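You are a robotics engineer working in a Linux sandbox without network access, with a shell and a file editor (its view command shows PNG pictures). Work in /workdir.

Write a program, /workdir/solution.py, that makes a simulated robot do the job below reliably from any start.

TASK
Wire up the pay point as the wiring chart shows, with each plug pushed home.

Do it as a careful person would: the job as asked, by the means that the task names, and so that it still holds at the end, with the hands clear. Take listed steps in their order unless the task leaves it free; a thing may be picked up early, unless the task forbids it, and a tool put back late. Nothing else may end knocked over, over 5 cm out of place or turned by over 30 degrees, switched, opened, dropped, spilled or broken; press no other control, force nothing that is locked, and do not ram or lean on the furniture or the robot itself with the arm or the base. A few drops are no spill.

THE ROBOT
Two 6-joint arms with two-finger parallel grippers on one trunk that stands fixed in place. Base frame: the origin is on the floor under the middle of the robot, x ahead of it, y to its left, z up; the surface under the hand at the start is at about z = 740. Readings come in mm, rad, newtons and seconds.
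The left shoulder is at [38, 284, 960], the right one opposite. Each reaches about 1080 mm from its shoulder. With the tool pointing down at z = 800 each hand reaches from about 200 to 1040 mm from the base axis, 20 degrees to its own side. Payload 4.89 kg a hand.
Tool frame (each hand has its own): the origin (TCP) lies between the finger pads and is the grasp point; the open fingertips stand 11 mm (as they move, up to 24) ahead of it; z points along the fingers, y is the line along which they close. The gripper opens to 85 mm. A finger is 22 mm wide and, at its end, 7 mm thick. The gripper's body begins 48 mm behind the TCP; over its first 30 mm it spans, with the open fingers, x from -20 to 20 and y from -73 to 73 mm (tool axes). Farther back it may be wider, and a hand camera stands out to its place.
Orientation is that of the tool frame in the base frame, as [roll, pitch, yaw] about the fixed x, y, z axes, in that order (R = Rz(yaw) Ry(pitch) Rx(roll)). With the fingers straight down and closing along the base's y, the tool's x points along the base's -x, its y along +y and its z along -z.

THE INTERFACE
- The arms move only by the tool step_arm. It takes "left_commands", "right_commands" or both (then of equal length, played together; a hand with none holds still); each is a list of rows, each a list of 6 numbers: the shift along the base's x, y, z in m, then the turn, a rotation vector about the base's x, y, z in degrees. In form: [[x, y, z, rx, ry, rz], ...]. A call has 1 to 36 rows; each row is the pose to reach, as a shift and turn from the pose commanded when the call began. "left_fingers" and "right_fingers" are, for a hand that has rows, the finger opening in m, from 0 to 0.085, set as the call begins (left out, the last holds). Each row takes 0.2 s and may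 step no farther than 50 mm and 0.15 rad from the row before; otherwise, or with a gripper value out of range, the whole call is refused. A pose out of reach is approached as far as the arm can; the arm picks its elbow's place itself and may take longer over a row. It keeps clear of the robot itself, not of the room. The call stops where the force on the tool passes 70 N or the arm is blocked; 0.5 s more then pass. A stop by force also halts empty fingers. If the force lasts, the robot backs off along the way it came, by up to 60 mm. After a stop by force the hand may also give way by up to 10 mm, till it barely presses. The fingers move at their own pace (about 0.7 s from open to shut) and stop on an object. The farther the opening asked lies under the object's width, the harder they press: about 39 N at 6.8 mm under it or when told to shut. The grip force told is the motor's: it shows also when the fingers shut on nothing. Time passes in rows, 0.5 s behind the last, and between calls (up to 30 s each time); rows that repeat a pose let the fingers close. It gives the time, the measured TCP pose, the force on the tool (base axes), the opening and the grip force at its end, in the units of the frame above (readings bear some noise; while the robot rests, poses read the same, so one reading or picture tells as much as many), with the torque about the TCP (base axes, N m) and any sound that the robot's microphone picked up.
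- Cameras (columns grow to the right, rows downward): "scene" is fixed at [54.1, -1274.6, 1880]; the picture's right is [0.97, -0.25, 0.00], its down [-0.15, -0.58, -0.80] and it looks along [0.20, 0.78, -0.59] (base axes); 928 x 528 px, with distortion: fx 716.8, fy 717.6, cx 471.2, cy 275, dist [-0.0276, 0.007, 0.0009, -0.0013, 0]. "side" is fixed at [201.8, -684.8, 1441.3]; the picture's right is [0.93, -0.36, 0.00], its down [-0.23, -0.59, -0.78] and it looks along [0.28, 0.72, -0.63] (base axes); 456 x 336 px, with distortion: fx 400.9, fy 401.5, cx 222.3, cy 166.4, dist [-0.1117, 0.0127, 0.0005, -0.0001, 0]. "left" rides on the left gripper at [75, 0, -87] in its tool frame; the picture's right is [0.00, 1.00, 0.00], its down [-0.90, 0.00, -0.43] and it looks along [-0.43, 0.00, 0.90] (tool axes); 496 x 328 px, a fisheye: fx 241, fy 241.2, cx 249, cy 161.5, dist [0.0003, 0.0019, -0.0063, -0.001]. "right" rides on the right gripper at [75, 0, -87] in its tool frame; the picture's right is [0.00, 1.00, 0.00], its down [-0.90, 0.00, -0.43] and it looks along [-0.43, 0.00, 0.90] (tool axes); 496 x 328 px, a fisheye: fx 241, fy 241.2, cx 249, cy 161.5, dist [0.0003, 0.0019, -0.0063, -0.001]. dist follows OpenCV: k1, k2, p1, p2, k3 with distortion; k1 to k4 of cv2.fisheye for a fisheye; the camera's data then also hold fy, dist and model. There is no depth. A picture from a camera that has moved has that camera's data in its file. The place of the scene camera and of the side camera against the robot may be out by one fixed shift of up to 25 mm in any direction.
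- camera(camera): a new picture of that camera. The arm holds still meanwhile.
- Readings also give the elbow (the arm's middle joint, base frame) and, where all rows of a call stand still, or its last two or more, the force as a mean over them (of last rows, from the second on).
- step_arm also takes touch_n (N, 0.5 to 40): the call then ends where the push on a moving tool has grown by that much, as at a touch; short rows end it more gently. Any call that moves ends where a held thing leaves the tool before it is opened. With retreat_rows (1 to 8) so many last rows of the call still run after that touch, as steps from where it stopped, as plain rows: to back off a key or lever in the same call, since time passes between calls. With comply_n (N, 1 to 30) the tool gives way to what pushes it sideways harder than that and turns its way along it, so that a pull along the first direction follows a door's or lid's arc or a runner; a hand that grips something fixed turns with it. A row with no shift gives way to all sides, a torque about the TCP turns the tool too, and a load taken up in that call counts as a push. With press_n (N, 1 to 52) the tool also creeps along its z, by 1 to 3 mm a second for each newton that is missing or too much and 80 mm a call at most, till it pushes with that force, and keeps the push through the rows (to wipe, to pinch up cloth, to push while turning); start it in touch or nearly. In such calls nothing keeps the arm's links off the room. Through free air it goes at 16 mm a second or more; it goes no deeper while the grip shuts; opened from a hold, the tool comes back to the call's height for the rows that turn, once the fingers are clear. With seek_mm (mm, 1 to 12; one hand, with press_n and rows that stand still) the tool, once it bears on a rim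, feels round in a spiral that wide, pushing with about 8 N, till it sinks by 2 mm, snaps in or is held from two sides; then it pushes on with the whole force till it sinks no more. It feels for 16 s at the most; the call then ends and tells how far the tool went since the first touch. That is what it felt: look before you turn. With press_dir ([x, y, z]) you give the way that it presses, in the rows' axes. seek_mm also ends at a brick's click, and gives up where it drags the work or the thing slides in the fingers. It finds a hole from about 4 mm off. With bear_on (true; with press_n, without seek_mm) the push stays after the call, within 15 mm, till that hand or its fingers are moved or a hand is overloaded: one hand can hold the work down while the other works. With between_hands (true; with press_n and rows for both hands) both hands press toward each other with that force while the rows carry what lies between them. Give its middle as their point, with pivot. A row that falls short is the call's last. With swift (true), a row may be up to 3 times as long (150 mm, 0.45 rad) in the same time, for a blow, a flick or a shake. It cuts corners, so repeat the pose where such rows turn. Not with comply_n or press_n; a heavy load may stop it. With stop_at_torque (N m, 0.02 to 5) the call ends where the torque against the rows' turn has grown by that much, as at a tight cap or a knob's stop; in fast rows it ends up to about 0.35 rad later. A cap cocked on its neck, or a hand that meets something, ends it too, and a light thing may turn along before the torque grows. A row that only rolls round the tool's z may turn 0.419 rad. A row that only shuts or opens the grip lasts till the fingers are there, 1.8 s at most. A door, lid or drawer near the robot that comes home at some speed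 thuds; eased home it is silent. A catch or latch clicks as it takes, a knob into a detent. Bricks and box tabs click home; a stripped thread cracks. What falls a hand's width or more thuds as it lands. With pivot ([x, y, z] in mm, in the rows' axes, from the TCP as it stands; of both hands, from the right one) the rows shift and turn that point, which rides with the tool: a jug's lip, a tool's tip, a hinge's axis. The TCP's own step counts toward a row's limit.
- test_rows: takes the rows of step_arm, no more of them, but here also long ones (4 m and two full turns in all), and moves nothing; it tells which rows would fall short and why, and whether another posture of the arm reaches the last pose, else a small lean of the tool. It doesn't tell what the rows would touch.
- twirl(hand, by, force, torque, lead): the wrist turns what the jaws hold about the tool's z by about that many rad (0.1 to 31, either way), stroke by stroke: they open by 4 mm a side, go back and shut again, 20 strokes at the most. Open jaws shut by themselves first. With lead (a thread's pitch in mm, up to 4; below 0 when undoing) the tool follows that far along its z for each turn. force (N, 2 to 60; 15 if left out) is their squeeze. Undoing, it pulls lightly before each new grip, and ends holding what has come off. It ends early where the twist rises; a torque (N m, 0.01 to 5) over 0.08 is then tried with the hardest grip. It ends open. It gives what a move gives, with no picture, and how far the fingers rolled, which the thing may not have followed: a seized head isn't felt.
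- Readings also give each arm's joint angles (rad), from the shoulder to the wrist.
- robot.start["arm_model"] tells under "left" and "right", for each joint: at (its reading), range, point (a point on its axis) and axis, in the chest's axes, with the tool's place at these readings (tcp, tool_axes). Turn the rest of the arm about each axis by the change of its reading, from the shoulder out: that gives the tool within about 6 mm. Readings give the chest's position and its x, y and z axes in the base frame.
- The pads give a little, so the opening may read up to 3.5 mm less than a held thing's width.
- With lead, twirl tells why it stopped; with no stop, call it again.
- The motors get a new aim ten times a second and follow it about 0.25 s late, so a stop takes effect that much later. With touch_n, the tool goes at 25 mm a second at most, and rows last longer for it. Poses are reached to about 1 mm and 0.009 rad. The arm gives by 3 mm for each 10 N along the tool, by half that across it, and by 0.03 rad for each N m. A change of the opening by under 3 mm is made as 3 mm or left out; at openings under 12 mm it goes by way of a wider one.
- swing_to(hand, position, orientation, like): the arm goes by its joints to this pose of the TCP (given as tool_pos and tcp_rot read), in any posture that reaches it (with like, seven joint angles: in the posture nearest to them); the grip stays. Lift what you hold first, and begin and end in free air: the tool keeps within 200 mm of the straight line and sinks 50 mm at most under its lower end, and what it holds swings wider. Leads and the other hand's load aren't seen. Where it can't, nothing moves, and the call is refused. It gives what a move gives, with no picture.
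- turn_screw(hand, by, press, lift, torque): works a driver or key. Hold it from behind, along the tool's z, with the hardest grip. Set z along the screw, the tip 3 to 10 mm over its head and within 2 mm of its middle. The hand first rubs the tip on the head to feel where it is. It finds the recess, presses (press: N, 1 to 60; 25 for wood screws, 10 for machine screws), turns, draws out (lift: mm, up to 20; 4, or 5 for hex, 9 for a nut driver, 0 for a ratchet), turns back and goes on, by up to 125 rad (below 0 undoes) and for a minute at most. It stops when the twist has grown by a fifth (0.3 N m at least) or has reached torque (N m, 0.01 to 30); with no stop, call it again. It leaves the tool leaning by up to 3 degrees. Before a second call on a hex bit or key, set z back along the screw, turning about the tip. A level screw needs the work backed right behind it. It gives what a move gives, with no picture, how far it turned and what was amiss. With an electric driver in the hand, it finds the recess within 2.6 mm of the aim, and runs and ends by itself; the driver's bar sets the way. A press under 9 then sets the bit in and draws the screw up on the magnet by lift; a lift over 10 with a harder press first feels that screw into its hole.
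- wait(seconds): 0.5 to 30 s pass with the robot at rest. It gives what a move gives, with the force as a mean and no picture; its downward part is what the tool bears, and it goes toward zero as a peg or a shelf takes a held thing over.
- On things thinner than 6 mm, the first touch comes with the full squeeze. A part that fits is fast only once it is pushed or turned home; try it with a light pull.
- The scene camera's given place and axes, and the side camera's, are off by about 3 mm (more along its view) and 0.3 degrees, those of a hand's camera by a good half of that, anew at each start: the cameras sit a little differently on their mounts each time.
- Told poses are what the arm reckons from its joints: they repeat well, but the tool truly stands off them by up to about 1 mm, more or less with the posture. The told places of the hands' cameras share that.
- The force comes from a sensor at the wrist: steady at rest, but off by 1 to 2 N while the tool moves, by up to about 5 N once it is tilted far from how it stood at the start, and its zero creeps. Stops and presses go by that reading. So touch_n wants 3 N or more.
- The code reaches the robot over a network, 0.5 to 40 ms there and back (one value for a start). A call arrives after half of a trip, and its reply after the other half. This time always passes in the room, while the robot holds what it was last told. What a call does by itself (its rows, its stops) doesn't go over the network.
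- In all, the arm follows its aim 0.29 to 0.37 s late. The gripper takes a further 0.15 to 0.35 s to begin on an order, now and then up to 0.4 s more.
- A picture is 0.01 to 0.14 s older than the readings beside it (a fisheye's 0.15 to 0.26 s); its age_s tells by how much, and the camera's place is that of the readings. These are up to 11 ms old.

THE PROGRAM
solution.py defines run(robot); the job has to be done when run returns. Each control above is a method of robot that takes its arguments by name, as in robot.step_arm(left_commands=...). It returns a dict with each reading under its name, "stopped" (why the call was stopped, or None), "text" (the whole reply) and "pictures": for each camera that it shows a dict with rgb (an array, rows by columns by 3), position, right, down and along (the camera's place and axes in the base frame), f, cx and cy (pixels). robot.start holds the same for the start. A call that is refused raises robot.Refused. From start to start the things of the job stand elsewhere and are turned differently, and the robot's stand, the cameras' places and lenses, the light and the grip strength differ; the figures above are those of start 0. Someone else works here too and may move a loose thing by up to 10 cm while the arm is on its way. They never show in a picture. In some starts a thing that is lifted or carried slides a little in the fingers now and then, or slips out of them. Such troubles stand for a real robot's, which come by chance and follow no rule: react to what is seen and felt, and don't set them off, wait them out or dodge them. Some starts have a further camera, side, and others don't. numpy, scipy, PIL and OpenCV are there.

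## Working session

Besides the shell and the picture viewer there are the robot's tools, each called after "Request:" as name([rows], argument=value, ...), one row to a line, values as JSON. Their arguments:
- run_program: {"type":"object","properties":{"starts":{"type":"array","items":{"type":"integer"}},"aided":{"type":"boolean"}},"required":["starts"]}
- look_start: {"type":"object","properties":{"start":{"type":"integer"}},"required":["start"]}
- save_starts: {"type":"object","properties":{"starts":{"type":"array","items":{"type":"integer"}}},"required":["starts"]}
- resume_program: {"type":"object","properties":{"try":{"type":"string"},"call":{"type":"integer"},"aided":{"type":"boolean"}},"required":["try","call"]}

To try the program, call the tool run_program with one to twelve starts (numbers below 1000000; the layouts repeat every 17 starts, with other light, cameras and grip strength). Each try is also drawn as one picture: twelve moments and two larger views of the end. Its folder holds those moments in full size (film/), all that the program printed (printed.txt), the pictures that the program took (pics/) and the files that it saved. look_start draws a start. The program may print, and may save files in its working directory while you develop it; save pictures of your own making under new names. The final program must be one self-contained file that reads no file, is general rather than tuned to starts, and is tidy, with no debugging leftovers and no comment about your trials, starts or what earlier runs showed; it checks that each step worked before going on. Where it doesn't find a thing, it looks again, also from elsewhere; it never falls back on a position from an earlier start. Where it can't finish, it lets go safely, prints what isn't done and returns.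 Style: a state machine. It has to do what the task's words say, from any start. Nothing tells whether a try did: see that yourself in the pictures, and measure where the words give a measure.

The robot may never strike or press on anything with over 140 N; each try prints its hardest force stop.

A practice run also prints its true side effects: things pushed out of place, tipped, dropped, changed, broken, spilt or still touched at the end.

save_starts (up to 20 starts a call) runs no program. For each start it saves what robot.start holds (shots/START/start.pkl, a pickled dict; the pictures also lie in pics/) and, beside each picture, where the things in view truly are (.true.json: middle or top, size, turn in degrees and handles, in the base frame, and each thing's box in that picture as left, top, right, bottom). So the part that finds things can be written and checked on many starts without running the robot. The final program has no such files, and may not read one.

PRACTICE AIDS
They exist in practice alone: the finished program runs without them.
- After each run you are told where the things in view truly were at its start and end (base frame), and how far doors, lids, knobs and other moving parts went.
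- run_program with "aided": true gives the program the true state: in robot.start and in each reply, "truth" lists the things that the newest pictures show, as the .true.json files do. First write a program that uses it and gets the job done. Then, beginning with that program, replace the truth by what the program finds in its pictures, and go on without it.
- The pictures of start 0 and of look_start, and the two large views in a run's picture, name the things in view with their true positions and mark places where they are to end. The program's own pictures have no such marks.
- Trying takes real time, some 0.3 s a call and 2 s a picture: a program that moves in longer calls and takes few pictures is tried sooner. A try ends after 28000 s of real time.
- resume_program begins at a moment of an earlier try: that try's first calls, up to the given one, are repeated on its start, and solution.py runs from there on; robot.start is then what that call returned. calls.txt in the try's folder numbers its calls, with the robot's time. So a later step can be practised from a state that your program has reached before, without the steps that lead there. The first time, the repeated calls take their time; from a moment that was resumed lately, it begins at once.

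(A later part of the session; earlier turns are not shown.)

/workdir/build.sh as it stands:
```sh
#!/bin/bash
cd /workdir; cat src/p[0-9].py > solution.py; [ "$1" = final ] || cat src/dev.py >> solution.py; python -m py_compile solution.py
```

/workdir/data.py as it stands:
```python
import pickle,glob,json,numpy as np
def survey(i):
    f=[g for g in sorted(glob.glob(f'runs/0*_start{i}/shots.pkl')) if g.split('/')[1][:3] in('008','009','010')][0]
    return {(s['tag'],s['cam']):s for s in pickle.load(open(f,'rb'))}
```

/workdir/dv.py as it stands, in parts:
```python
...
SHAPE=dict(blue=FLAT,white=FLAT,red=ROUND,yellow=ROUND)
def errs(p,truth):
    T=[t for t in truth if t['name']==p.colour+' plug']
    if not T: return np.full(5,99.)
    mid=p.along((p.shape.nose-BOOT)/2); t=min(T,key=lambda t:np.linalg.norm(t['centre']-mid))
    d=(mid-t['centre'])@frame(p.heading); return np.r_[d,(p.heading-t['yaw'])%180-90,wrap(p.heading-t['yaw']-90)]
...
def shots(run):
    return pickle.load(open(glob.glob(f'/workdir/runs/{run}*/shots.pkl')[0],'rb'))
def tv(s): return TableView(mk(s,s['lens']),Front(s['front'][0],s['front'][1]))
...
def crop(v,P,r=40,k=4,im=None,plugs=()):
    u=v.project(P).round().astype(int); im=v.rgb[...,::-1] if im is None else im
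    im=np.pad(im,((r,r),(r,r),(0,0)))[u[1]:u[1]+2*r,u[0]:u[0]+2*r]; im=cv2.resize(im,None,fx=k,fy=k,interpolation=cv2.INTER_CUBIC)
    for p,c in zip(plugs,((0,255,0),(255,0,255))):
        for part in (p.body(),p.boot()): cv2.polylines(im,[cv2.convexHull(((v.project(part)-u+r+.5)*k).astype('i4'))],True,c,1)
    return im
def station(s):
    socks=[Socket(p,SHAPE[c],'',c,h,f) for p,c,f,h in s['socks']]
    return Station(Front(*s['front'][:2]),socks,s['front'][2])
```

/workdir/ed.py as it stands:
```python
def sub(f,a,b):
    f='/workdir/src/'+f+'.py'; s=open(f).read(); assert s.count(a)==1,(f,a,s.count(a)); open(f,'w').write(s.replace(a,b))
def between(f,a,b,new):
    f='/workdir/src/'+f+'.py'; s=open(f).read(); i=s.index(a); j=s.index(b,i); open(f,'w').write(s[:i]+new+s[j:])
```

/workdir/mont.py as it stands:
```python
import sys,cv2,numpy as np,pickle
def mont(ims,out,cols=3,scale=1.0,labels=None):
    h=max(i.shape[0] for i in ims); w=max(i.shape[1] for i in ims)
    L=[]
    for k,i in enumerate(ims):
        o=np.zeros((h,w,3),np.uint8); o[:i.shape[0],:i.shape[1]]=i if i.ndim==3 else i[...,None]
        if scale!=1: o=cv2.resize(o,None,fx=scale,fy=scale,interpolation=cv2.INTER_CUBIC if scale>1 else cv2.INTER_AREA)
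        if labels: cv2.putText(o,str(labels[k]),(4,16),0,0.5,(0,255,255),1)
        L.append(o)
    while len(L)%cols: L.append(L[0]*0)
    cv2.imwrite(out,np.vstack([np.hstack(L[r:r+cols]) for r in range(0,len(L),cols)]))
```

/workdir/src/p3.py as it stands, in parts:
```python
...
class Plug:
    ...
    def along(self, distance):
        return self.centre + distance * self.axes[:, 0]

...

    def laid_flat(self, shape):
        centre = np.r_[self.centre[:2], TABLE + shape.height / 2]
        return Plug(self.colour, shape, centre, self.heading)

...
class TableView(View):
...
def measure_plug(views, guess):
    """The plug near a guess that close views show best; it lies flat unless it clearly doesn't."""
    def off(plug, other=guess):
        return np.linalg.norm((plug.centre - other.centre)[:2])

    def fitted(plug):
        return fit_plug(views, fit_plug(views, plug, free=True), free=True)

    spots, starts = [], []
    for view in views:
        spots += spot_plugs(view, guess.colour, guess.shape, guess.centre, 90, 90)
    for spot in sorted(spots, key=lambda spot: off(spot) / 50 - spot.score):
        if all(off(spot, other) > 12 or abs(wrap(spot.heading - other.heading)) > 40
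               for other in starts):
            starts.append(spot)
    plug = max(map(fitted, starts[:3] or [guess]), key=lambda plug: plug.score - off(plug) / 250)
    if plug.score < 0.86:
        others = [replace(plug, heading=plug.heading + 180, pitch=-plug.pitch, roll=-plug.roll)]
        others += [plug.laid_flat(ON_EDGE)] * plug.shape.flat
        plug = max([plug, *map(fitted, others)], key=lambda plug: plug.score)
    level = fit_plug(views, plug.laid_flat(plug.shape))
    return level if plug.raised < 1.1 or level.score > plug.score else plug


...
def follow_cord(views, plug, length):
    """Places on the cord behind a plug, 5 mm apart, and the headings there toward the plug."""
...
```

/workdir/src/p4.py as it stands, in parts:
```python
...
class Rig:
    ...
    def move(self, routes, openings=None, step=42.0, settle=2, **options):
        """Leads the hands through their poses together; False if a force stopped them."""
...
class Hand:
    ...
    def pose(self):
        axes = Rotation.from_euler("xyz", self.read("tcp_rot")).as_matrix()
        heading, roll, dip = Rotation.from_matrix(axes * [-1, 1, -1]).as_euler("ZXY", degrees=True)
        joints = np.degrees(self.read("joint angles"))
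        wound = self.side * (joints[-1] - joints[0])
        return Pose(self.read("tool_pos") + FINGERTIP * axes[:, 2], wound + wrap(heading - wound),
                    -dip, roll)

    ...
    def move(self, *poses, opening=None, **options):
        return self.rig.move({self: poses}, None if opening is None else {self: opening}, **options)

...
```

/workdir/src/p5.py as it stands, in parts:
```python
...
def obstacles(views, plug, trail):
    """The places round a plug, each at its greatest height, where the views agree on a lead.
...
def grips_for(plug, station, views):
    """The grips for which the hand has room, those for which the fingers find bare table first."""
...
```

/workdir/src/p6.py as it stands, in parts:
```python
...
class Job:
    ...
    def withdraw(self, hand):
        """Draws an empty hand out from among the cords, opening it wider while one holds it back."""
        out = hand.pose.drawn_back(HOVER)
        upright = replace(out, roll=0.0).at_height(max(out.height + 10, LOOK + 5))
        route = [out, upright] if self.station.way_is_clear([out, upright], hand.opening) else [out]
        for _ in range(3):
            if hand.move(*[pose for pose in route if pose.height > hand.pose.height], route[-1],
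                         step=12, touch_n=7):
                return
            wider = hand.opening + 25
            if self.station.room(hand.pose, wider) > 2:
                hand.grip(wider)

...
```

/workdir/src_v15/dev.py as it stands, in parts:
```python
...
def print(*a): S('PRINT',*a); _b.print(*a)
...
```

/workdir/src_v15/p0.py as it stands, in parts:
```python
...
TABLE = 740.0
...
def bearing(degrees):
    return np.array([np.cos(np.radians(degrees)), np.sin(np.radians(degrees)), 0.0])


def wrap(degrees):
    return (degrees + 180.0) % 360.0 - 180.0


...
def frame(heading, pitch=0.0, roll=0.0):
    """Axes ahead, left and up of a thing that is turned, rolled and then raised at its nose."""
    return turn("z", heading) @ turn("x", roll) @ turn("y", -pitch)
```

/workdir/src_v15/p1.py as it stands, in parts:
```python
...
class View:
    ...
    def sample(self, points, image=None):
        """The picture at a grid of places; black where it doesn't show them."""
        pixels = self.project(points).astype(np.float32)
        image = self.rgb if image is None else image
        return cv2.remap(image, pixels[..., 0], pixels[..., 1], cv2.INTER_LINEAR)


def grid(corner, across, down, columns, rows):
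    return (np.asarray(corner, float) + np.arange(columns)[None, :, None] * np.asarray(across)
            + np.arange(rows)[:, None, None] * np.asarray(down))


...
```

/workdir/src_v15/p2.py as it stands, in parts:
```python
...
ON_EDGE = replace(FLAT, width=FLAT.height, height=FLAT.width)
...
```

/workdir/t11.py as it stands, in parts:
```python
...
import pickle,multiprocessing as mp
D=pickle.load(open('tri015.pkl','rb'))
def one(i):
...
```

```bash
cd /workdir && python - <<'E'
from ed import *
sub('p6','''        for _ in range(3):
            if hand.move(*[pose for pose in route if pose.height > hand.pose.height], route[-1],
                         step=12, touch_n=7):
                return
''','''        for force in (7, 12, 40):
            route = [pose for pose in route[:-1] if pose.height > hand.pose.height] + route[-1:]
            if hand.move(*route, step=12, touch_n=force):
                return
''')
E
cat > t13.py <<'E'
from dv import *
import sys,time
ims=[];C={}
for a in sys.argv[1:]:
    r,n=a.split(':')
    if r not in C: C={r:shots(r)}
    E=[s for s in C[r] if s['tag']=='examine' and s['n']>int(n)][:3]; V=[tv(s) for s in E]; e=E[0]; st=station(e)
    g=Plug(e['colour'],SHAPE[e['colour']],e['plug'][0],e['plug'][1]); p=measure_plug(V,g)
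    if p.score<.6: p=g
    t=time.time(); G=grips_for(p,st,V); t=time.time()-t
    tr=follow_cord(V,p,150); ob=obstacles(V,p,tr)
    c=p.centre-30*bearing(p.heading); P=grid([c[0]+110,c[1]+110,TABLE+4],-Y*.55,-X*.55,400,400); im=V[0].sample(P)[...,::-1].copy()
    px=lambda q:(int((c[1]+110-q[1])/.55),int((c[0]+110-q[0])/.55))
    for q in ob: cv2.circle(im,px(q),0,(0,255,0) if q[2]<748 else (0,255,255) if q[2]<758 else (255,0,255),1)
    for q,h in tr: cv2.circle(im,px(q),1,(255,255,255),1)
    for k in G[:1]:
        for s in(1,-1):
            Q=[k.pose.tip+frame(k.pose.heading)@[x,s*y,0] for x,y in((-11,k.opening/2),(11,k.opening/2),(11,k.opening/2+7),(-11,k.opening/2+7))]
            cv2.polylines(im,[np.array([px(q) for q in Q])],True,(255,255,0),1)
        cv2.line(im,px(k.pose.tip),px(k.pose.tip+k.back_out),(255,255,0),1)
    cv2.putText(im,a[4:]+' '+p.colour,(4,392),0,.45,(0,255,255),1); ims.append(im)
    print(a,'%.1fs %.2f'%(t,p.score),len(G),'ready',sum(k.ready for k in G),[('B' if k.on_body else 'P')+'H'*k.over_cords+'%.1f/%d'%(k.cost,np.linalg.norm(k.back_out)) for k in G[:4]])
mont(ims,'v/a.png',4)
E
python t13.py 015_start16:333 015_start8:246 015_start8:283 015_start11:532 015_start13:703 015_start9:142 015_start4:233 015_start6:398
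```

```text
015_start16:333 0.4s 0.86 96 ready 0 ['P3.3/50', 'P3.5/50', 'P3.7/49', 'P3.3/50']
015_start8:246 0.5s 0.88 133 ready 0 ['B0.6/0', 'B0.7/0', 'B0.9/0', 'B0.6/0']
015_start8:283 0.6s 0.87 1 ready 0 ['B4.1/0']
015_start11:532 0.4s 0.00 80 ready 0 ['P3.9/2', 'P4.1/45', 'P4.3/31', 'P3.9/2']
015_start13:703 0.4s 0.00 25 ready 0 ['P3.9/15', 'P3.9/15', 'P4.4/15', 'P4.5/25']
015_start9:142 0.4s 0.85 66 ready 0 ['P2.1/50', 'P2.3/50', 'P2.1/50', 'P2.6/50']
015_start4:233 0.5s 0.71 162 ready 0 ['P2.3/50', 'P2.3/50', 'P2.5/50', 'P2.5/50']
015_start6:398 0.2s 0.00 0 ready 0 []
```

View /workdir/v/a.png

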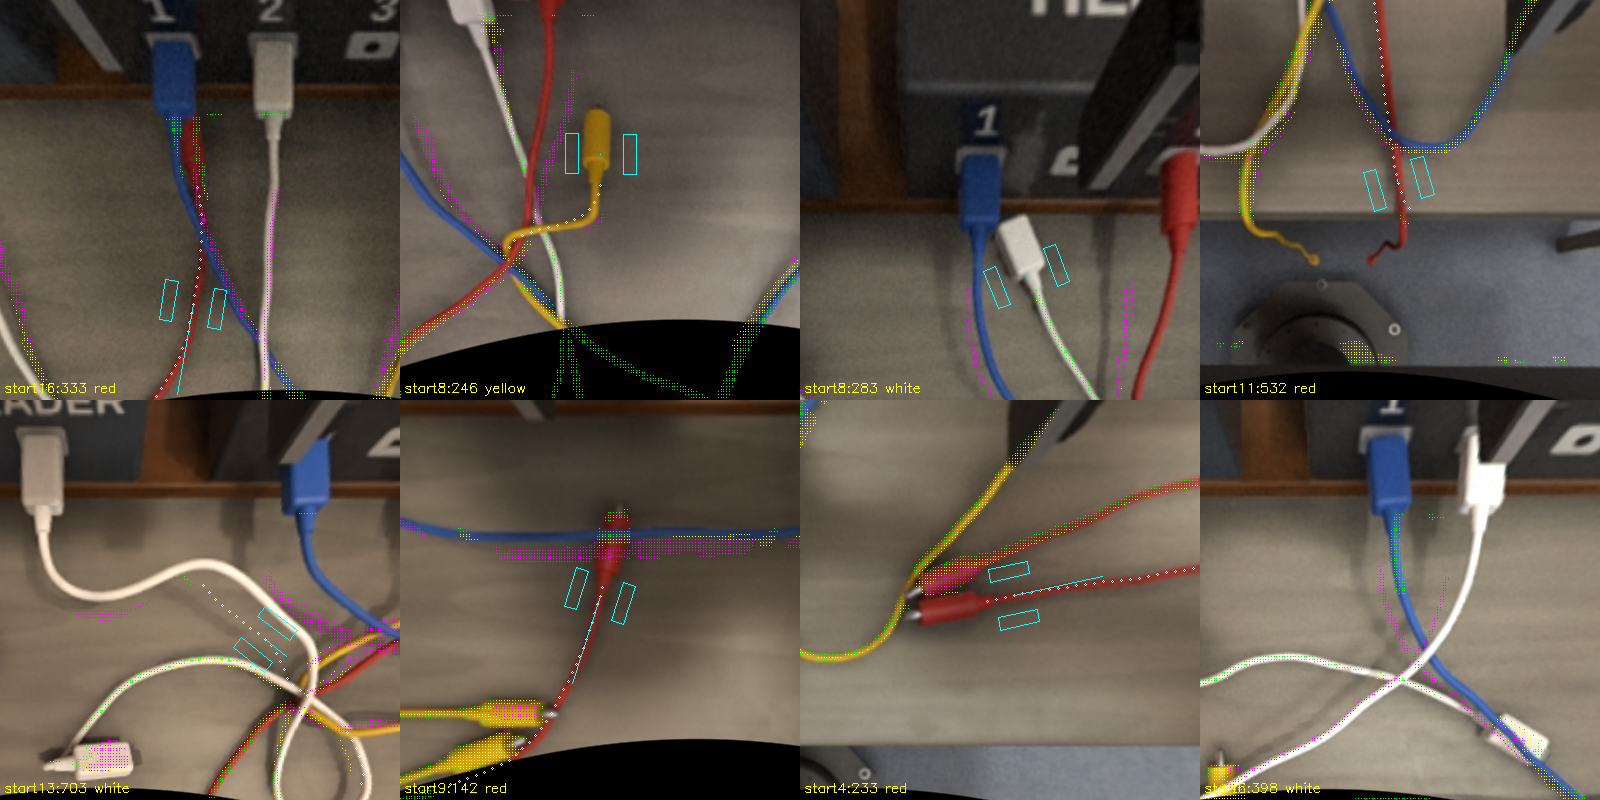

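```bash
cd /workdir && python - <<'E'
from dv import *
SH=shots('015_start8')
for n in (283,341,400):
    E=[s for s in SH if s['tag']=='examine' and s['n']>n][:3]; V=[tv(s) for s in E]; e=E[0]; st=station(e)
    g=Plug(e['colour'],SHAPE[e['colour']],e['plug'][0],e['plug'][1]); p=measure_plug(V,g)
    print(g.centre,g.heading,p.centre,p.heading,p.pitch,p.score,[(t['centre'],t['yaw']) for t in e['truth'] if t['name']=='white plug'])
    q=np.r_[p.along(-17.5)[:2],744]
    for sg in (1,-1):
        pl=np.array([[np.r_[p.along(-sg*d)[:2],744] for d in range(15,60,3)]])
        for v in V: print(sg,v.sample(pl,v.amounts['white'])[0].round(1))
    print(len(follow_cord(V,p,150)))
E
```

```text
[474.8   90.29 746.  ] 30.0 [477.58  87.06 746.  ] 201.03780064772448 -0.001350204092344597 0.8709004513914107 [([477.0, 88.0, 746.0], -67.0), ([483.0, 230.0, 782.0], -89.0)]
1 [0. 0. 0. 0. 0. 0. 0. 0. 0. 0. 0. 0. 0. 0. 0.]
1 [0. 0. 0. 0. 0. 0. 0. 0. 0. 0. 0. 0. 0. 0. 0.]
1 [0. 0. 0. 0. 0. 0. 0. 0. 0. 0. 0. 0. 0. 0. 0.]
-1 [0.8 0.8 0.7 0.6 0.7 0.8 0.9 0.8 0.8 0.8 0.7 0.6 0.5 0.3 0.2]
-1 [1.3 1.2 1.2 1.2 1.1 1.1 1.  1.  0.9 0.8 0.7 0.5 0.3 0.1 0. ]
-1 [1.3 1.2 1.2 1.1 1.2 1.2 1.1 1.  0.8 0.8 0.6 0.4 0.3 0.2 0.1]
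0
[474.8   84.29 746.  ] 30.0 [477.88  81.98 746.  ] 202.38026963106057 -0.0016643407875981803 0.8696094359534712 [([477.0, 83.0, 746.0], -66.0), ([483.0, 230.0, 782.0], -89.0)]
1 [0. 0. 0. 0. 0. 0. 0. 0. 0. 0. 0. 0. 0. 0. 0.]
1 [0. 0. 0. 0. 0. 0. 0. 0. 0. 0. 0. 0. 0. 0. 0.]
1 [0. 0. 0. 0. 0. 0. 0. 0. 0. 0. 0. 0. 0. 0. 0.]
-1 [0.8 0.8 0.7 0.5 0.5 0.6 0.7 0.7 0.7 0.6 0.6 0.4 0.3 0.2 0.1]
-1 [1.3 1.3 1.2 1.2 1.2 1.1 1.1 1.1 1.  0.9 0.8 0.6 0.5 0.3 0.1]
-1 [1.4 1.4 1.4 1.3 1.2 1.2 1.1 1.  0.8 0.7 0.5 0.4 0.2 0.2 0. ]
0
[474.8   81.29 746.  ] 30.0 [477.84  78.91 746.  ] 202.00140022932175 -0.002040222408430301 0.8699629473254497 [([477.0, 80.0, 746.0], -66.0), ([483.0, 230.0, 782.0], -89.0)]
1 [0. 0. 0. 0. 0. 0. 0. 0. 0. 0. 0. 0. 0. 0. 0.]
1 [0. 0. 0. 0. 0. 0. 0. 0. 0. 0. 0. 0. 0. 0. 0.]
1 [0. 0. 0. 0. 0. 0. 0. 0. 0. 0. 0. 0. 0. 0. 0.]
-1 [0.9 0.8 0.8 0.6 0.7 0.7 0.8 0.7 0.6 0.6 0.5 0.2 0.1 0.  0. ]
-1 [1.4 1.4 1.4 1.3 1.3 1.2 1.1 1.  0.9 0.7 0.5 0.3 0.1 0.  0. ]
-1 [1.6 1.6 1.4 1.4 1.4 1.3 1.2 1.1 0.9 0.8 0.6 0.3 0.1 0.  0. ]
0
```

```bash
cd /workdir && python - <<'E'
from ed import *
sub('p3','''    def laid_flat(self, shape):''','''    def end_for_end(self):
        return replace(self, heading=wrap(self.heading + 180), pitch=-self.pitch, roll=-self.roll)

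    def laid_flat(self, shape):''')
sub('p3','''    spots, starts = [], []
''','''    def merit(plug):
        behind, ahead = (len(follow_cord(views, way, 20)) for way in (plug, plug.end_for_end()))
        return plug.score + (behind - ahead) / 50

    spots, starts = [], []
''')
between('p3','    plug = max(map(fitted, starts','    level = fit_plug','''    plug = max(map(fitted, starts[:3] or [guess]), key=lambda plug: merit(plug) - off(plug) / 250)
    if merit(plug) < 0.94:
        others = [plug.end_for_end()] + [plug.laid_flat(ON_EDGE)] * plug.shape.flat
        plug = max([plug, *map(fitted, others)], key=merit)
''')
E
cat > t14.py <<'E'
from dv import *
import pickle,multiprocessing as mp
D=pickle.load(open('tri015.pkl','rb'))
def one(i):
    c=D[i]; V=[tv(s) for s in c['shots']]; a=c['shots'][0]; g=Plug(a['colour'],SHAPE[a['colour']],a['plug'][0],a['plug'][1]); t=c['true']
    p=measure_plug(V,g); b,f=(len(follow_cord(V,w,20)) for w in (p,p.end_for_end()))
    im=crop(V[0],p.centre,40,3,plugs=[p]); cv2.putText(im,'%d %.2f %d/%d p%d/%d'%(i,p.score,b,f,p.pitch,t['tilt']-90),(2,12),0,.45,(0,255,255),1)
    return i,g.colour[0],p.shape is ON_EDGE,t['tilt']-90,t['centre'][2]-TABLE-p.shape.height/2,p.pitch,p.raised,p.score,b,f,errs(p,[t]),im
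R=mp.Pool(2).map(one,range(0,len(D)))
pickle.dump(R,open('r14.pkl','wb'))
S=[r for r in R if not r[2] and r[7]>.72 and r[6]<10 and abs(r[5])<16]
print(len(R),len(S),'pitch err>5:',sum(abs(r[3]-r[5])>5 for r in S),'>8:',sum(abs(r[3]-r[5])>8 for r in S))
B=[r for r in S if r[8]<=r[9] or abs(r[3]-r[5])>8 or abs(r[10][:2]).max()>3]; print(len(B))
mont([r[-1] for r in B[:28]],'v/a.png',7)
E
time python t14.py
```

```text
293 204 pitch err>5: 20 >8: 5
13
real	7m3.479s
user	13m57.953s
sys	0m1.017s
```

View /workdir/v/a.png

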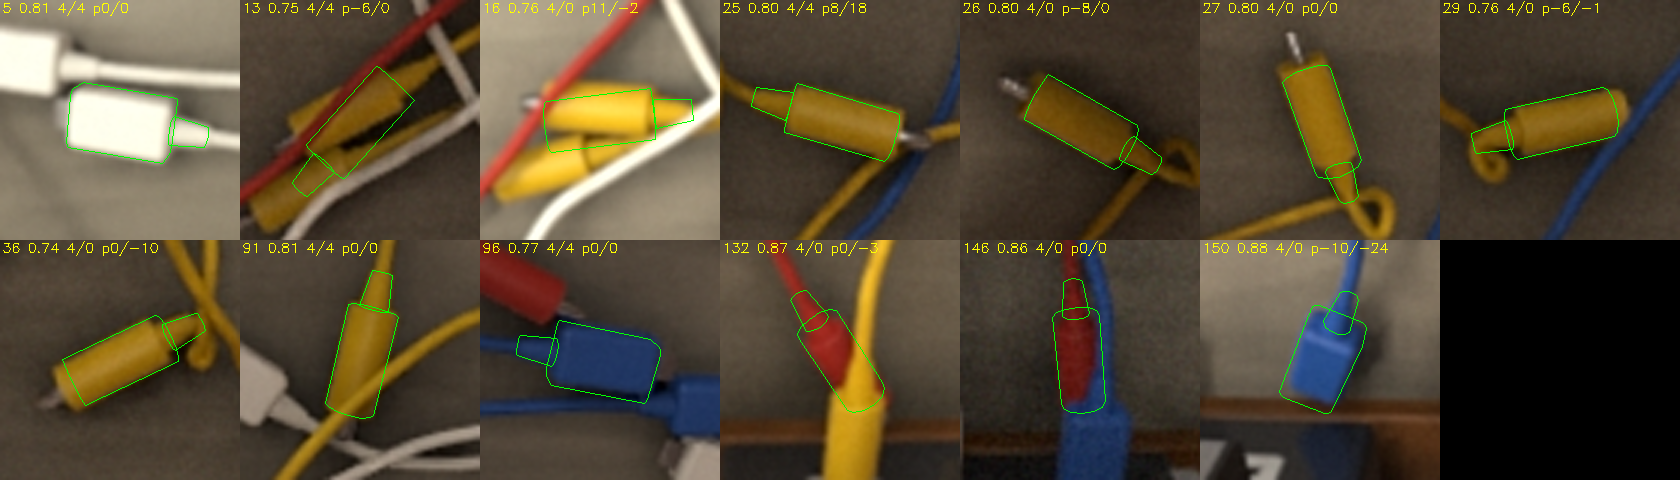

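```bash
cd /workdir && ./build.sh
```

```text
(no output)
```

Request:
run_program(starts=[17,18,21,23,25,26,27,28,29,30,31,33], aided=true)

```text
start 17: the program ran to its end; ended at 635 s after 336 calls; force stops 0; side effects: none; picture: runs/020_start17/film.png
truly, at the start (base frame, mm): blue lead middle [446.0, -218.0, 742.0]; blue plug middle [408.0, -76.0, 746.0], turned 26.0 degrees; blue plug middle [451.0, -56.0, 746.0], turned 26.0 degrees; white lead middle [428.0, 249.0, 743.0]; white plug middle [419.0, 99.0, 746.0], turned 172.0 degrees; white plug middle [466.0, 92.0, 746.0], turned 172.0 degrees; red lead middle [289.0, -166.0, 742.0]; red plug middle [241.0, -13.0, 747.0], turned 9.0 degrees; red plug middle [289.0, -6.0, 747.0], turned 9.0 degrees; yellow lead middle [353.0, 307.0, 742.0]; yellow plug middle [253.0, 182.0, 747.0], turned 150.0 degrees; yellow plug middle [294.0, 158.0, 747.0], turned 150.0 degrees; wiring chart middle [775.0, -30.0, 873.0], turned -82.0 degrees
truly, at the end (base frame, mm): blue lead middle [361.0, -66.0, 755.0]; blue plug middle [483.0, -185.0, 782.0], turned -90.0 degrees; blue plug middle [483.0, 65.0, 781.0], turned -88.0 degrees; white lead middle [324.0, 182.0, 759.0]; white plug middle [302.0, 320.0, 757.0], turned 159.0 degrees; white plug middle [483.0, 22.0, 782.0], turned -91.0 degrees; red lead middle [353.0, 153.0, 773.0]; red plug middle [485.0, 315.0, 782.0], turned -90.0 degrees; red plug middle [485.0, -22.0, 782.0], turned -91.0 degrees; yellow lead middle [355.0, 308.0, 742.0]; yellow plug middle [283.0, 169.0, 747.0], turned 160.0 degrees; yellow plug middle [294.0, 160.0, 747.0], turned 159.0 degrees
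Setback: the right hand did not get where it was sent
Setback: the right hand did not get where it was sent
Setback: the right hand did not get where it was sent
Setback: the right hand did not get where it was sent
Setback: the right hand did not get where it was sent
Setback: the right hand did not get where it was sent
Setback: the right hand did not get where it was sent
Setback: the right hand did not get where it was sent
Setback: the right hand did not get where it was sent
Setback: the right hand did not get where it was sent
Setback: the right hand did not get where it was sent
Setback: the right hand did not get where it was sent
Setback: the right hand did not get where it was sent
Setback: the right hand did not get where it was sent
Setback: the right hand did not get where it was sent
Setback: the right hand did not get where it was sent
Setback: the right hand did not get where it was sent
Setback: the right hand did not get where it was sent
Setback: the right hand did not get where it was sent
Setback: the right hand did not get where it was sent
Not done: no plug in the white lead's device, hub socket 4, the yellow lead's device

start 18: the program ran to its end; ended at 747 s after 392 calls; force stops 0; side effects: none; picture: runs/020_start18/film.png
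truly, at the start (base frame, mm): blue lead middle [382.0, -176.0, 746.0]; blue plug middle [434.0, -29.0, 746.0], turned -28.0 degrees; blue plug middle [477.0, -52.0, 746.0], turned -28.0 degrees; white lead middle [502.0, 381.0, 746.0]; white plug middle [446.0, 239.0, 746.0], turned 158.0 degrees; white plug middle [491.0, 221.0, 746.0], turned 158.0 degrees; red lead middle [415.0, -277.0, 742.0]; red plug middle [324.0, -146.0, 747.0], turned 26.0 degrees; red plug middle [367.0, -124.0, 747.0], turned 26.0 degrees; yellow lead middle [443.0, 239.0, 742.0]; yellow plug middle [374.0, 95.0, 747.0], turned 163.0 degrees; yellow plug middle [419.0, 81.0, 747.0], turned 163.0 degrees; wiring chart middle [803.0, 93.0, 873.0], turned -96.0 degrees
truly, at the end (base frame, mm): blue lead middle [395.0, -40.0, 756.0]; blue plug middle [533.0, 116.0, 782.0], turned -90.0 degrees; blue plug middle [533.0, -135.0, 782.0], turned -90.0 degrees; white lead middle [383.0, 165.0, 756.0]; white plug middle [533.0, 72.0, 781.0], turned -90.0 degrees; white plug middle [533.0, 230.0, 781.0], turned -90.0 degrees; red lead middle [406.0, 196.0, 759.0]; red plug middle [535.0, 365.0, 782.0], turned -89.0 degrees; red plug middle [535.0, 28.0, 782.0], turned -90.0 degrees; yellow lead middle [399.0, -103.0, 757.0]; yellow plug middle [534.0, -269.0, 782.0], turned -92.0 degrees; yellow plug middle [535.0, -16.0, 782.0], turned -90.0 degrees
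Setback: the fingers shut to 12 mm at the red plug
All leads are plugged in as the chart shows.

start 21: the program ran to its end; ended at 728 s after 385 calls; force stops 0; side effects: none; picture: runs/020_start21/film.png
truly, at the start (base frame, mm): blue lead middle [475.0, -178.0, 742.0]; blue plug middle [441.0, -33.0, 746.0], turned 21.0 degrees; blue plug middle [486.0, -16.0, 746.0], turned 21.0 degrees; white lead middle [483.0, 297.0, 742.0]; white plug middle [425.0, 150.0, 746.0], turned 167.0 degrees; white plug middle [471.0, 139.0, 746.0], turned 167.0 degrees; red lead middle [377.0, -365.0, 742.0]; red plug middle [327.0, -213.0, 747.0], turned 10.0 degrees; red plug middle [374.0, -205.0, 747.0], turned 10.0 degrees; yellow lead middle [291.0, 153.0, 742.0]; yellow plug middle [344.0, 2.0, 747.0], turned -152.0 degrees; yellow plug middle [386.0, 25.0, 747.0], turned -152.0 degrees; wiring chart middle [790.0, -93.0, 873.0], turned -89.0 degrees
truly, at the end (base frame, mm): blue lead middle [400.0, -48.0, 754.0]; blue plug middle [533.0, 66.0, 782.0], turned -89.0 degrees; blue plug middle [533.0, -184.0, 782.0], turned -91.0 degrees; white lead middle [383.0, 110.0, 754.0]; white plug middle [533.0, 22.0, 782.0], turned -90.0 degrees; white plug middle [533.0, 180.0, 782.0], turned -90.0 degrees; red lead middle [428.0, 145.0, 762.0]; red plug middle [535.0, -22.0, 782.0], turned -90.0 degrees; red plug middle [535.0, 315.0, 782.0], turned -89.0 degrees; yellow lead middle [390.0, -187.0, 757.0]; yellow plug middle [535.0, -320.0, 782.0], turned -90.0 degrees; yellow plug middle [535.0, -66.0, 782.0], turned -90.0 degrees
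All leads are plugged in as the chart shows.

start 23: the program ran to its end; ended at 1019 s after 707 calls; force stops 0; side effects: none; picture: runs/020_start23/film.png
truly, at the start (base frame, mm): blue lead middle [417.0, -157.0, 742.0]; blue plug middle [417.0, 1.0, 746.0], turned -9.0 degrees; blue plug middle [464.0, -6.0, 746.0], turned -9.0 degrees; white lead middle [367.0, 153.0, 742.0]; white plug middle [319.0, 2.0, 746.0], turned 171.0 degrees; white plug middle [367.0, -5.0, 746.0], turned 171.0 degrees; red lead middle [252.0, -240.0, 742.0]; red plug middle [243.0, -80.0, 747.0], turned -6.0 degrees; red plug middle [291.0, -85.0, 747.0], turned -6.0 degrees; yellow lead middle [305.0, 357.0, 742.0]; yellow plug middle [280.0, 199.0, 747.0], turned 179.0 degrees; yellow plug middle [328.0, 198.0, 747.0], turned 179.0 degrees; wiring chart middle [768.0, -133.0, 873.0], turned -85.0 degrees
truly, at the end (base frame, mm): blue lead middle [359.0, -61.0, 754.0]; blue plug middle [483.0, -185.0, 782.0], turned -90.0 degrees; blue plug middle [483.0, 66.0, 782.0], turned -90.0 degrees; white lead middle [388.0, 124.0, 750.0]; white plug middle [483.0, 22.0, 782.0], turned -91.0 degrees; white plug middle [444.0, -13.0, 746.0], turned -163.0 degrees; red lead middle [383.0, 148.0, 760.0]; red plug middle [485.0, -22.0, 782.0], turned -90.0 degrees; red plug middle [485.0, 315.0, 782.0], turned -90.0 degrees; yellow lead middle [345.0, -205.0, 755.0]; yellow plug middle [485.0, -320.0, 782.0], turned -90.0 degrees; yellow plug middle [485.0, -66.0, 782.0], turned -90.0 degrees
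Setback: no plug was found that can be taken
Setback: no plug was found that can be taken
Setback: no plug was found that can be taken
Not done: no plug in the white lead's device

start 25: the program ran to its end; ended at 1100 s after 626 calls; force stops 0; side effects: none; picture: runs/020_start25/film.png
truly, at the start (base frame, mm): blue lead middle [388.0, -193.0, 742.0]; blue plug middle [406.0, -36.0, 746.0], turned -15.0 degrees; blue plug middle [452.0, -48.0, 746.0], turned -15.0 degrees; white lead middle [425.0, 333.0, 742.0]; white plug middle [362.0, 199.0, 746.0], turned 146.0 degrees; white plug middle [402.0, 172.0, 746.0], turned 146.0 degrees; red lead middle [361.0, -82.0, 742.0]; red plug middle [363.0, 56.0, 747.0], turned 21.0 degrees; red plug middle [408.0, 74.0, 747.0], turned 21.0 degrees; yellow lead middle [273.0, 246.0, 742.0]; yellow plug middle [271.0, 86.0, 747.0], turned -172.0 degrees; yellow plug middle [318.0, 92.0, 747.0], turned -172.0 degrees; wiring chart middle [771.0, 57.0, 873.0], turned -84.0 degrees
truly, at the end (base frame, mm): blue lead middle [341.0, -13.0, 754.0]; blue plug middle [483.0, 116.0, 781.0], turned -90.0 degrees; blue plug middle [483.0, -134.0, 781.0], turned -93.0 degrees; white lead middle [335.0, 168.0, 754.0]; white plug middle [483.0, 73.0, 782.0], turned -91.0 degrees; white plug middle [483.0, 230.0, 782.0], turned -90.0 degrees; red lead middle [353.0, 200.0, 756.0]; red plug middle [484.0, 364.0, 781.0], turned -88.0 degrees; red plug middle [485.0, 28.0, 782.0], turned -90.0 degrees; yellow lead middle [358.0, -149.0, 757.0]; yellow plug middle [485.0, -16.0, 782.0], turned -90.0 degrees; yellow plug middle [484.0, -270.0, 782.0], turned -89.0 degrees
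Setback: a finger met something beside the yellow plug
Setback: a finger met something beside the yellow plug
Setback: a finger met something beside the yellow plug
Setback: a finger met something beside the yellow plug
Setback: a finger met something beside the yellow plug
Setback: a finger met something beside the yellow plug
Setback: a finger met something beside the yellow plug
Setback: a finger met something beside the yellow plug
Setback: a finger met something beside the yellow plug
All leads are plugged in as the chart shows.

start 26: the program ran to its end; ended at 2184 s after 1151 calls; force stops 1, the hardest at 77 N; side effects: none; picture: runs/020_start26/film.png
truly, at the start (base frame, mm): blue lead middle [541.0, -289.0, 773.0]; blue plug middle [458.0, -175.0, 746.0], turned 39.0 degrees; blue plug middle [495.0, -145.0, 746.0], turned 39.0 degrees; white lead middle [452.0, 301.0, 742.0]; white plug middle [399.0, 162.0, 746.0], turned 152.0 degrees; white plug middle [442.0, 139.0, 746.0], turned 152.0 degrees; red lead middle [390.0, -281.0, 742.0]; red plug middle [336.0, -131.0, 747.0], turned 11.0 degrees; red plug middle [383.0, -121.0, 747.0], turned 11.0 degrees; yellow lead middle [359.0, 154.0, 742.0]; yellow plug middle [336.0, -5.0, 747.0], turned 180.0 degrees; yellow plug middle [384.0, -5.0, 747.0], turned 180.0 degrees; wiring chart middle [798.0, 32.0, 873.0], turned -87.0 degrees
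truly, at the end (base frame, mm): blue lead middle [379.0, -47.0, 755.0]; blue plug middle [532.0, 64.0, 781.0], turned 95.0 degrees; blue plug middle [326.0, -232.0, 752.0], turned -95.0 degrees; white lead middle [383.0, 92.0, 755.0]; white plug middle [533.0, 22.0, 782.0], turned -90.0 degrees; white plug middle [533.0, 180.0, 782.0], turned -90.0 degrees; red lead middle [416.0, 147.0, 776.0]; red plug middle [533.0, -22.0, 782.0], turned -91.0 degrees; red plug middle [534.0, 315.0, 782.0], turned -87.0 degrees; yellow lead middle [397.0, -156.0, 759.0]; yellow plug middle [534.0, -320.0, 781.0], turned -90.0 degrees; yellow plug middle [534.0, -66.0, 781.0], turned -89.0 degrees
Setback: a hand did not get where it was sent
Setback: a finger met something beside the red plug
Not done: no plug in the blue lead's device

start 27: the program ran to its end; ended at 694 s after 354 calls; force stops 0; side effects: none; picture: runs/020_start27/film.png
truly, at the start (base frame, mm): blue lead middle [429.0, -353.0, 742.0]; blue plug middle [432.0, -195.0, 746.0], turned -10.0 degrees; blue plug middle [479.0, -203.0, 746.0], turned -10.0 degrees; white lead middle [479.0, 44.0, 742.0]; white plug middle [416.0, -101.0, 746.0], turned 165.0 degrees; white plug middle [462.0, -114.0, 746.0], turned 165.0 degrees; red lead middle [315.0, -297.0, 742.0]; red plug middle [320.0, -137.0, 747.0], turned -10.0 degrees; red plug middle [367.0, -145.0, 747.0], turned -10.0 degrees; yellow lead middle [319.0, 111.0, 742.0]; yellow plug middle [282.0, -45.0, 747.0], turned 175.0 degrees; yellow plug middle [330.0, -49.0, 747.0], turned 175.0 degrees; wiring chart middle [847.0, -180.0, 873.0], turned -88.0 degrees
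truly, at the end (base frame, mm): blue lead middle [414.0, -140.0, 759.0]; blue plug middle [533.0, -33.0, 782.0], turned -92.0 degrees; blue plug middle [533.0, -285.0, 781.0], turned -90.0 degrees; white lead middle [484.0, 37.0, 755.0]; white plug middle [533.0, -78.0, 782.0], turned -90.0 degrees; white plug middle [533.0, 80.0, 782.0], turned -89.0 degrees; red lead middle [448.0, 7.0, 783.0]; red plug middle [535.0, 214.0, 782.0], turned -88.0 degrees; red plug middle [535.0, -122.0, 782.0], turned -90.0 degrees; yellow lead middle [461.0, -218.0, 772.0]; yellow plug middle [534.0, -166.0, 783.0], turned -91.0 degrees; yellow plug middle [534.0, -419.0, 782.0], turned -92.0 degrees
All leads are plugged in as the chart shows.

start 28: the program ran to its end; ended at 563 s after 357 calls; force stops 0; side effects: pay red lead a on the floor; pay red lead b on the floor; picture: runs/020_start28/film.png
truly, at the start (base frame, mm): blue lead middle [381.0, -219.0, 742.0]; blue plug middle [415.0, -64.0, 746.0], turned -21.0 degrees; blue plug middle [460.0, -81.0, 746.0], turned -21.0 degrees; white lead middle [479.0, 181.0, 742.0]; white plug middle [438.0, 39.0, 746.0], turned 156.0 degrees; white plug middle [482.0, 19.0, 746.0], turned 156.0 degrees; red lead middle [254.0, -247.0, 729.0]; red plug middle [275.0, -90.0, 747.0], turned -22.0 degrees; red plug middle [323.0, -107.0, 747.0], turned -22.0 degrees; yellow lead middle [378.0, 277.0, 742.0]; yellow plug middle [317.0, 129.0, 747.0], turned 166.0 degrees; yellow plug middle [364.0, 117.0, 747.0], turned 166.0 degrees; wiring chart middle [784.0, -66.0, 873.0], turned -89.0 degrees
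truly, at the end (base frame, mm): blue lead middle [391.0, -111.0, 755.0]; blue plug middle [533.0, 16.0, 782.0], turned -90.0 degrees; blue plug middle [533.0, -235.0, 782.0], turned -90.0 degrees; white lead middle [425.0, -30.0, 764.0]; white plug middle [533.0, -28.0, 782.0], turned -90.0 degrees; white plug middle [533.0, 130.0, 782.0], turned -90.0 degrees; red lead middle [325.0, -364.0, 2.0]; red plug middle [231.0, -261.0, 7.0], turned 22.0 degrees; red plug middle [237.0, -214.0, 7.0], turned 42.0 degrees; yellow lead middle [391.0, -234.0, 756.0]; yellow plug middle [535.0, -370.0, 782.0], turned -90.0 degrees; yellow plug middle [535.0, -116.0, 782.0], turned -90.0 degrees
Setback: no plug was found that can be taken
Setback: no plug was found that can be taken
Setback: no plug was found that can be taken
Setback: no plug was found that can be taken
Setback: no plug was found that can be taken
Setback: no plug was found that can be taken
Not done: no plug in the red lead's device, hub socket 3

start 29: the program ran to its end; ended at 720 s after 372 calls; force stops 0; side effects: none; picture: runs/020_start29/film.png
truly, at the start (base frame, mm): blue lead middle [406.0, -228.0, 742.0]; blue plug middle [357.0, -87.0, 746.0], turned 26.0 degrees; blue plug middle [400.0, -66.0, 746.0], turned 26.0 degrees; white lead middle [342.0, 229.0, 742.0]; white plug middle [316.0, 74.0, 746.0], turned 175.0 degrees; white plug middle [360.0, 70.0, 746.0], turned 178.0 degrees; red lead middle [241.0, -198.0, 742.0]; red plug middle [253.0, -38.0, 747.0], turned -13.0 degrees; red plug middle [300.0, -49.0, 747.0], turned -13.0 degrees; yellow lead middle [317.0, 297.0, 744.0]; yellow plug middle [246.0, 152.0, 747.0], turned 161.0 degrees; yellow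 plug middle [264.0, 151.0, 747.0], turned 157.0 degrees; wiring chart middle [750.0, 73.0, 873.0], turned -87.0 degrees
truly, at the end (base frame, mm): blue lead middle [342.0, 0.0, 753.0]; blue plug middle [483.0, 116.0, 781.0], turned -89.0 degrees; blue plug middle [483.0, -135.0, 782.0], turned -90.0 degrees; white lead middle [334.0, 142.0, 754.0]; white plug middle [483.0, 72.0, 781.0], turned -90.0 degrees; white plug middle [483.0, 230.0, 781.0], turned -90.0 degrees; red lead middle [363.0, 173.0, 762.0]; red plug middle [485.0, 365.0, 782.0], turned -89.0 degrees; red plug middle [484.0, 28.0, 782.0], turned -89.0 degrees; yellow lead middle [360.0, -151.0, 768.0]; yellow plug middle [485.0, -16.0, 782.0], turned 90.0 degrees; yellow plug middle [485.0, -270.0, 782.0], turned 90.0 degrees
Setback: the fingers shut to 0 mm at the yellow plug
All leads are plugged in as the chart shows.

start 30: the program ran to its end; ended at 637 s after 363 calls; force stops 0; side effects: none; picture: runs/020_start30/film.png
truly, at the start (base frame, mm): blue lead middle [299.0, -279.0, 742.0]; blue plug middle [355.0, -128.0, 746.0], turned -27.0 degrees; blue plug middle [394.0, -156.0, 746.0], turned -29.0 degrees; white lead middle [411.0, 111.0, 743.0]; white plug middle [384.0, -23.0, 746.0], turned 148.0 degrees; white plug middle [425.0, -48.0, 746.0], turned 148.0 degrees; red lead middle [242.0, -255.0, 744.0]; red plug middle [231.0, -96.0, 747.0], turned -6.0 degrees; red plug middle [279.0, -99.0, 747.0], turned -5.0 degrees; yellow lead middle [370.0, 212.0, 742.0]; yellow plug middle [380.0, 52.0, 747.0], turned -168.0 degrees; yellow plug middle [427.0, 62.0, 747.0], turned -168.0 degrees; wiring chart middle [766.0, 105.0, 873.0], turned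 -89.0 degrees
truly, at the end (base frame, mm): blue lead middle [365.0, -51.0, 762.0]; blue plug middle [483.0, 66.0, 782.0], turned -89.0 degrees; blue plug middle [483.0, -184.0, 782.0], turned -91.0 degrees; white lead middle [357.0, 47.0, 755.0]; white plug middle [483.0, 22.0, 781.0], turned -90.0 degrees; white plug middle [483.0, 180.0, 782.0], turned -90.0 degrees; red lead middle [387.0, 96.0, 765.0]; red plug middle [485.0, -22.0, 782.0], turned -90.0 degrees; red plug middle [484.0, 315.0, 781.0], turned -90.0 degrees; yellow lead middle [356.0, -145.0, 758.0]; yellow plug middle [485.0, -320.0, 782.0], turned -91.0 degrees; yellow plug middle [485.0, -66.0, 782.0], turned -91.0 degrees
Setback: a finger met something beside the red plug
All leads are plugged in as the chart shows.

start 31: the program ran to its end; ended at 783 s after 495 calls; force stops 0; side effects: none; picture: runs/020_start31/film.png
truly, at the start (base frame, mm): blue lead middle [300.0, -176.0, 743.0]; blue plug middle [374.0, -35.0, 746.0], turned -37.0 degrees; blue plug middle [412.0, -65.0, 746.0], turned -36.0 degrees; white lead middle [362.0, 256.0, 742.0]; white plug middle [384.0, 99.0, 746.0], turned -163.0 degrees; white plug middle [430.0, 112.0, 746.0], turned -163.0 degrees; red lead middle [284.0, -293.0, 743.0]; red plug middle [282.0, -133.0, 747.0], turned -12.0 degrees; red plug middle [328.0, -140.0, 747.0], turned -2.0 degrees; yellow lead middle [312.0, 148.0, 742.0]; yellow plug middle [273.0, 6.0, 747.0], turned 153.0 degrees; yellow plug middle [316.0, -16.0, 747.0], turned 153.0 degrees; wiring chart middle [763.0, 10.0, 873.0], turned -88.0 degrees
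truly, at the end (base frame, mm): blue lead middle [366.0, -121.0, 758.0]; blue plug middle [483.0, 17.0, 782.0], turned -91.0 degrees; blue plug middle [483.0, -235.0, 782.0], turned -88.0 degrees; white lead middle [333.0, 47.0, 753.0]; white plug middle [483.0, -28.0, 782.0], turned -90.0 degrees; white plug middle [483.0, 130.0, 782.0], turned -90.0 degrees; red lead middle [379.0, 46.0, 762.0]; red plug middle [484.0, 265.0, 782.0], turned -89.0 degrees; red plug middle [484.0, -72.0, 781.0], turned -90.0 degrees; yellow lead middle [354.0, -227.0, 756.0]; yellow plug middle [485.0, -369.0, 783.0], turned -91.0 degrees; yellow plug middle [485.0, -116.0, 782.0], turned -90.0 degrees
Setback: the left hand did not get where it was sent
Setback: the left hand did not get where it was sent
Setback: the left hand did not get where it was sent
Setback: the left hand did not get where it was sent
Setback: the left hand did not get where it was sent
Setback: the left hand did not get where it was sent
Setback: the left hand did not get where it was sent
Setback: the left hand did not get where it was sent
Setback: the left hand did not get where it was sent
Setback: the left hand did not get where it was sent
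Setback: the left hand did not get where it was sent
Setback: the left hand did not get where it was sent
Setback: the left hand did not get where it was sent
Setback: the left hand did not get where it was sent
Setback: the left hand did not get where it was sent
Setback: the left hand did not get where it was sent
Setback: the left hand did not get where it was sent
Setback: the left hand did not get where it was sent
Setback: the left hand did not get where it was sent
Setback: the left hand did not get where it was sent
Setback: the left hand did not get where it was sent
Setback: the left hand did not get where it was sent
Setback: the left hand did not get where it was sent
Setback: the left hand did not get where it was sent
Setback: the left hand did not get where it was sent
Setback: the left hand did not get where it was sent
Setback: the left hand did not get where it was sent
Setback: the left hand did not get where it was sent
Setback: the left hand did not get where it was sent
Setback: the left hand did not get where it was sent
Setback: the left hand did not get where it was sent
Setback: the left hand did not get where it was sent
Setback: the left hand did not get where it was sent
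Setback: the left hand did not get where it was sent
Setback: the left hand did not get where it was sent
Setback: the left hand did not get where it was sent
Setback: the left hand did not get where it was sent
Not done: no plug in

start 33: the program ran to its end; ended at 824 s after 443 calls; force stops 0; side effects: none; picture: runs/020_start33/film.png
truly, at the start (base frame, mm): blue lead middle [470.0, -353.0, 742.0]; blue plug middle [513.0, -201.0, 746.0], turned -24.0 degrees; blue plug middle [557.0, -220.0, 746.0], turned -24.0 degrees; white lead middle [506.0, 174.0, 743.0]; white plug middle [464.0, 38.0, 746.0], turned 147.0 degrees; white plug middle [504.0, 12.0, 746.0], turned 147.0 degrees; red lead middle [402.0, -222.0, 742.0]; red plug middle [420.0, -63.0, 747.0], turned -15.0 degrees; red plug middle [467.0, -75.0, 747.0], turned -15.0 degrees; yellow lead middle [482.0, 317.0, 742.0]; yellow plug middle [440.0, 163.0, 747.0], turned 173.0 degrees; yellow plug middle [488.0, 157.0, 747.0], turned 173.0 degrees
truly, at the end (base frame, mm): blue lead middle [451.0, -129.0, 752.0]; blue plug middle [583.0, 16.0, 782.0], turned -89.0 degrees; blue plug middle [582.0, -236.0, 781.0], turned -87.0 degrees; white lead middle [466.0, 8.0, 763.0]; white plug middle [583.0, -28.0, 782.0], turned 90.0 degrees; white plug middle [583.0, 130.0, 782.0], turned 90.0 degrees; red lead middle [511.0, 61.0, 752.0]; red plug middle [584.0, -71.0, 781.0], turned -91.0 degrees; red plug middle [585.0, 265.0, 782.0], turned -89.0 degrees; yellow lead middle [465.0, -189.0, 764.0]; yellow plug middle [585.0, -370.0, 782.0], turned -91.0 degrees; yellow plug middle [584.0, -116.0, 782.0], turned -90.0 degrees
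Setback: a finger met something beside the white plug
All leads are plugged in as the chart shows.
```

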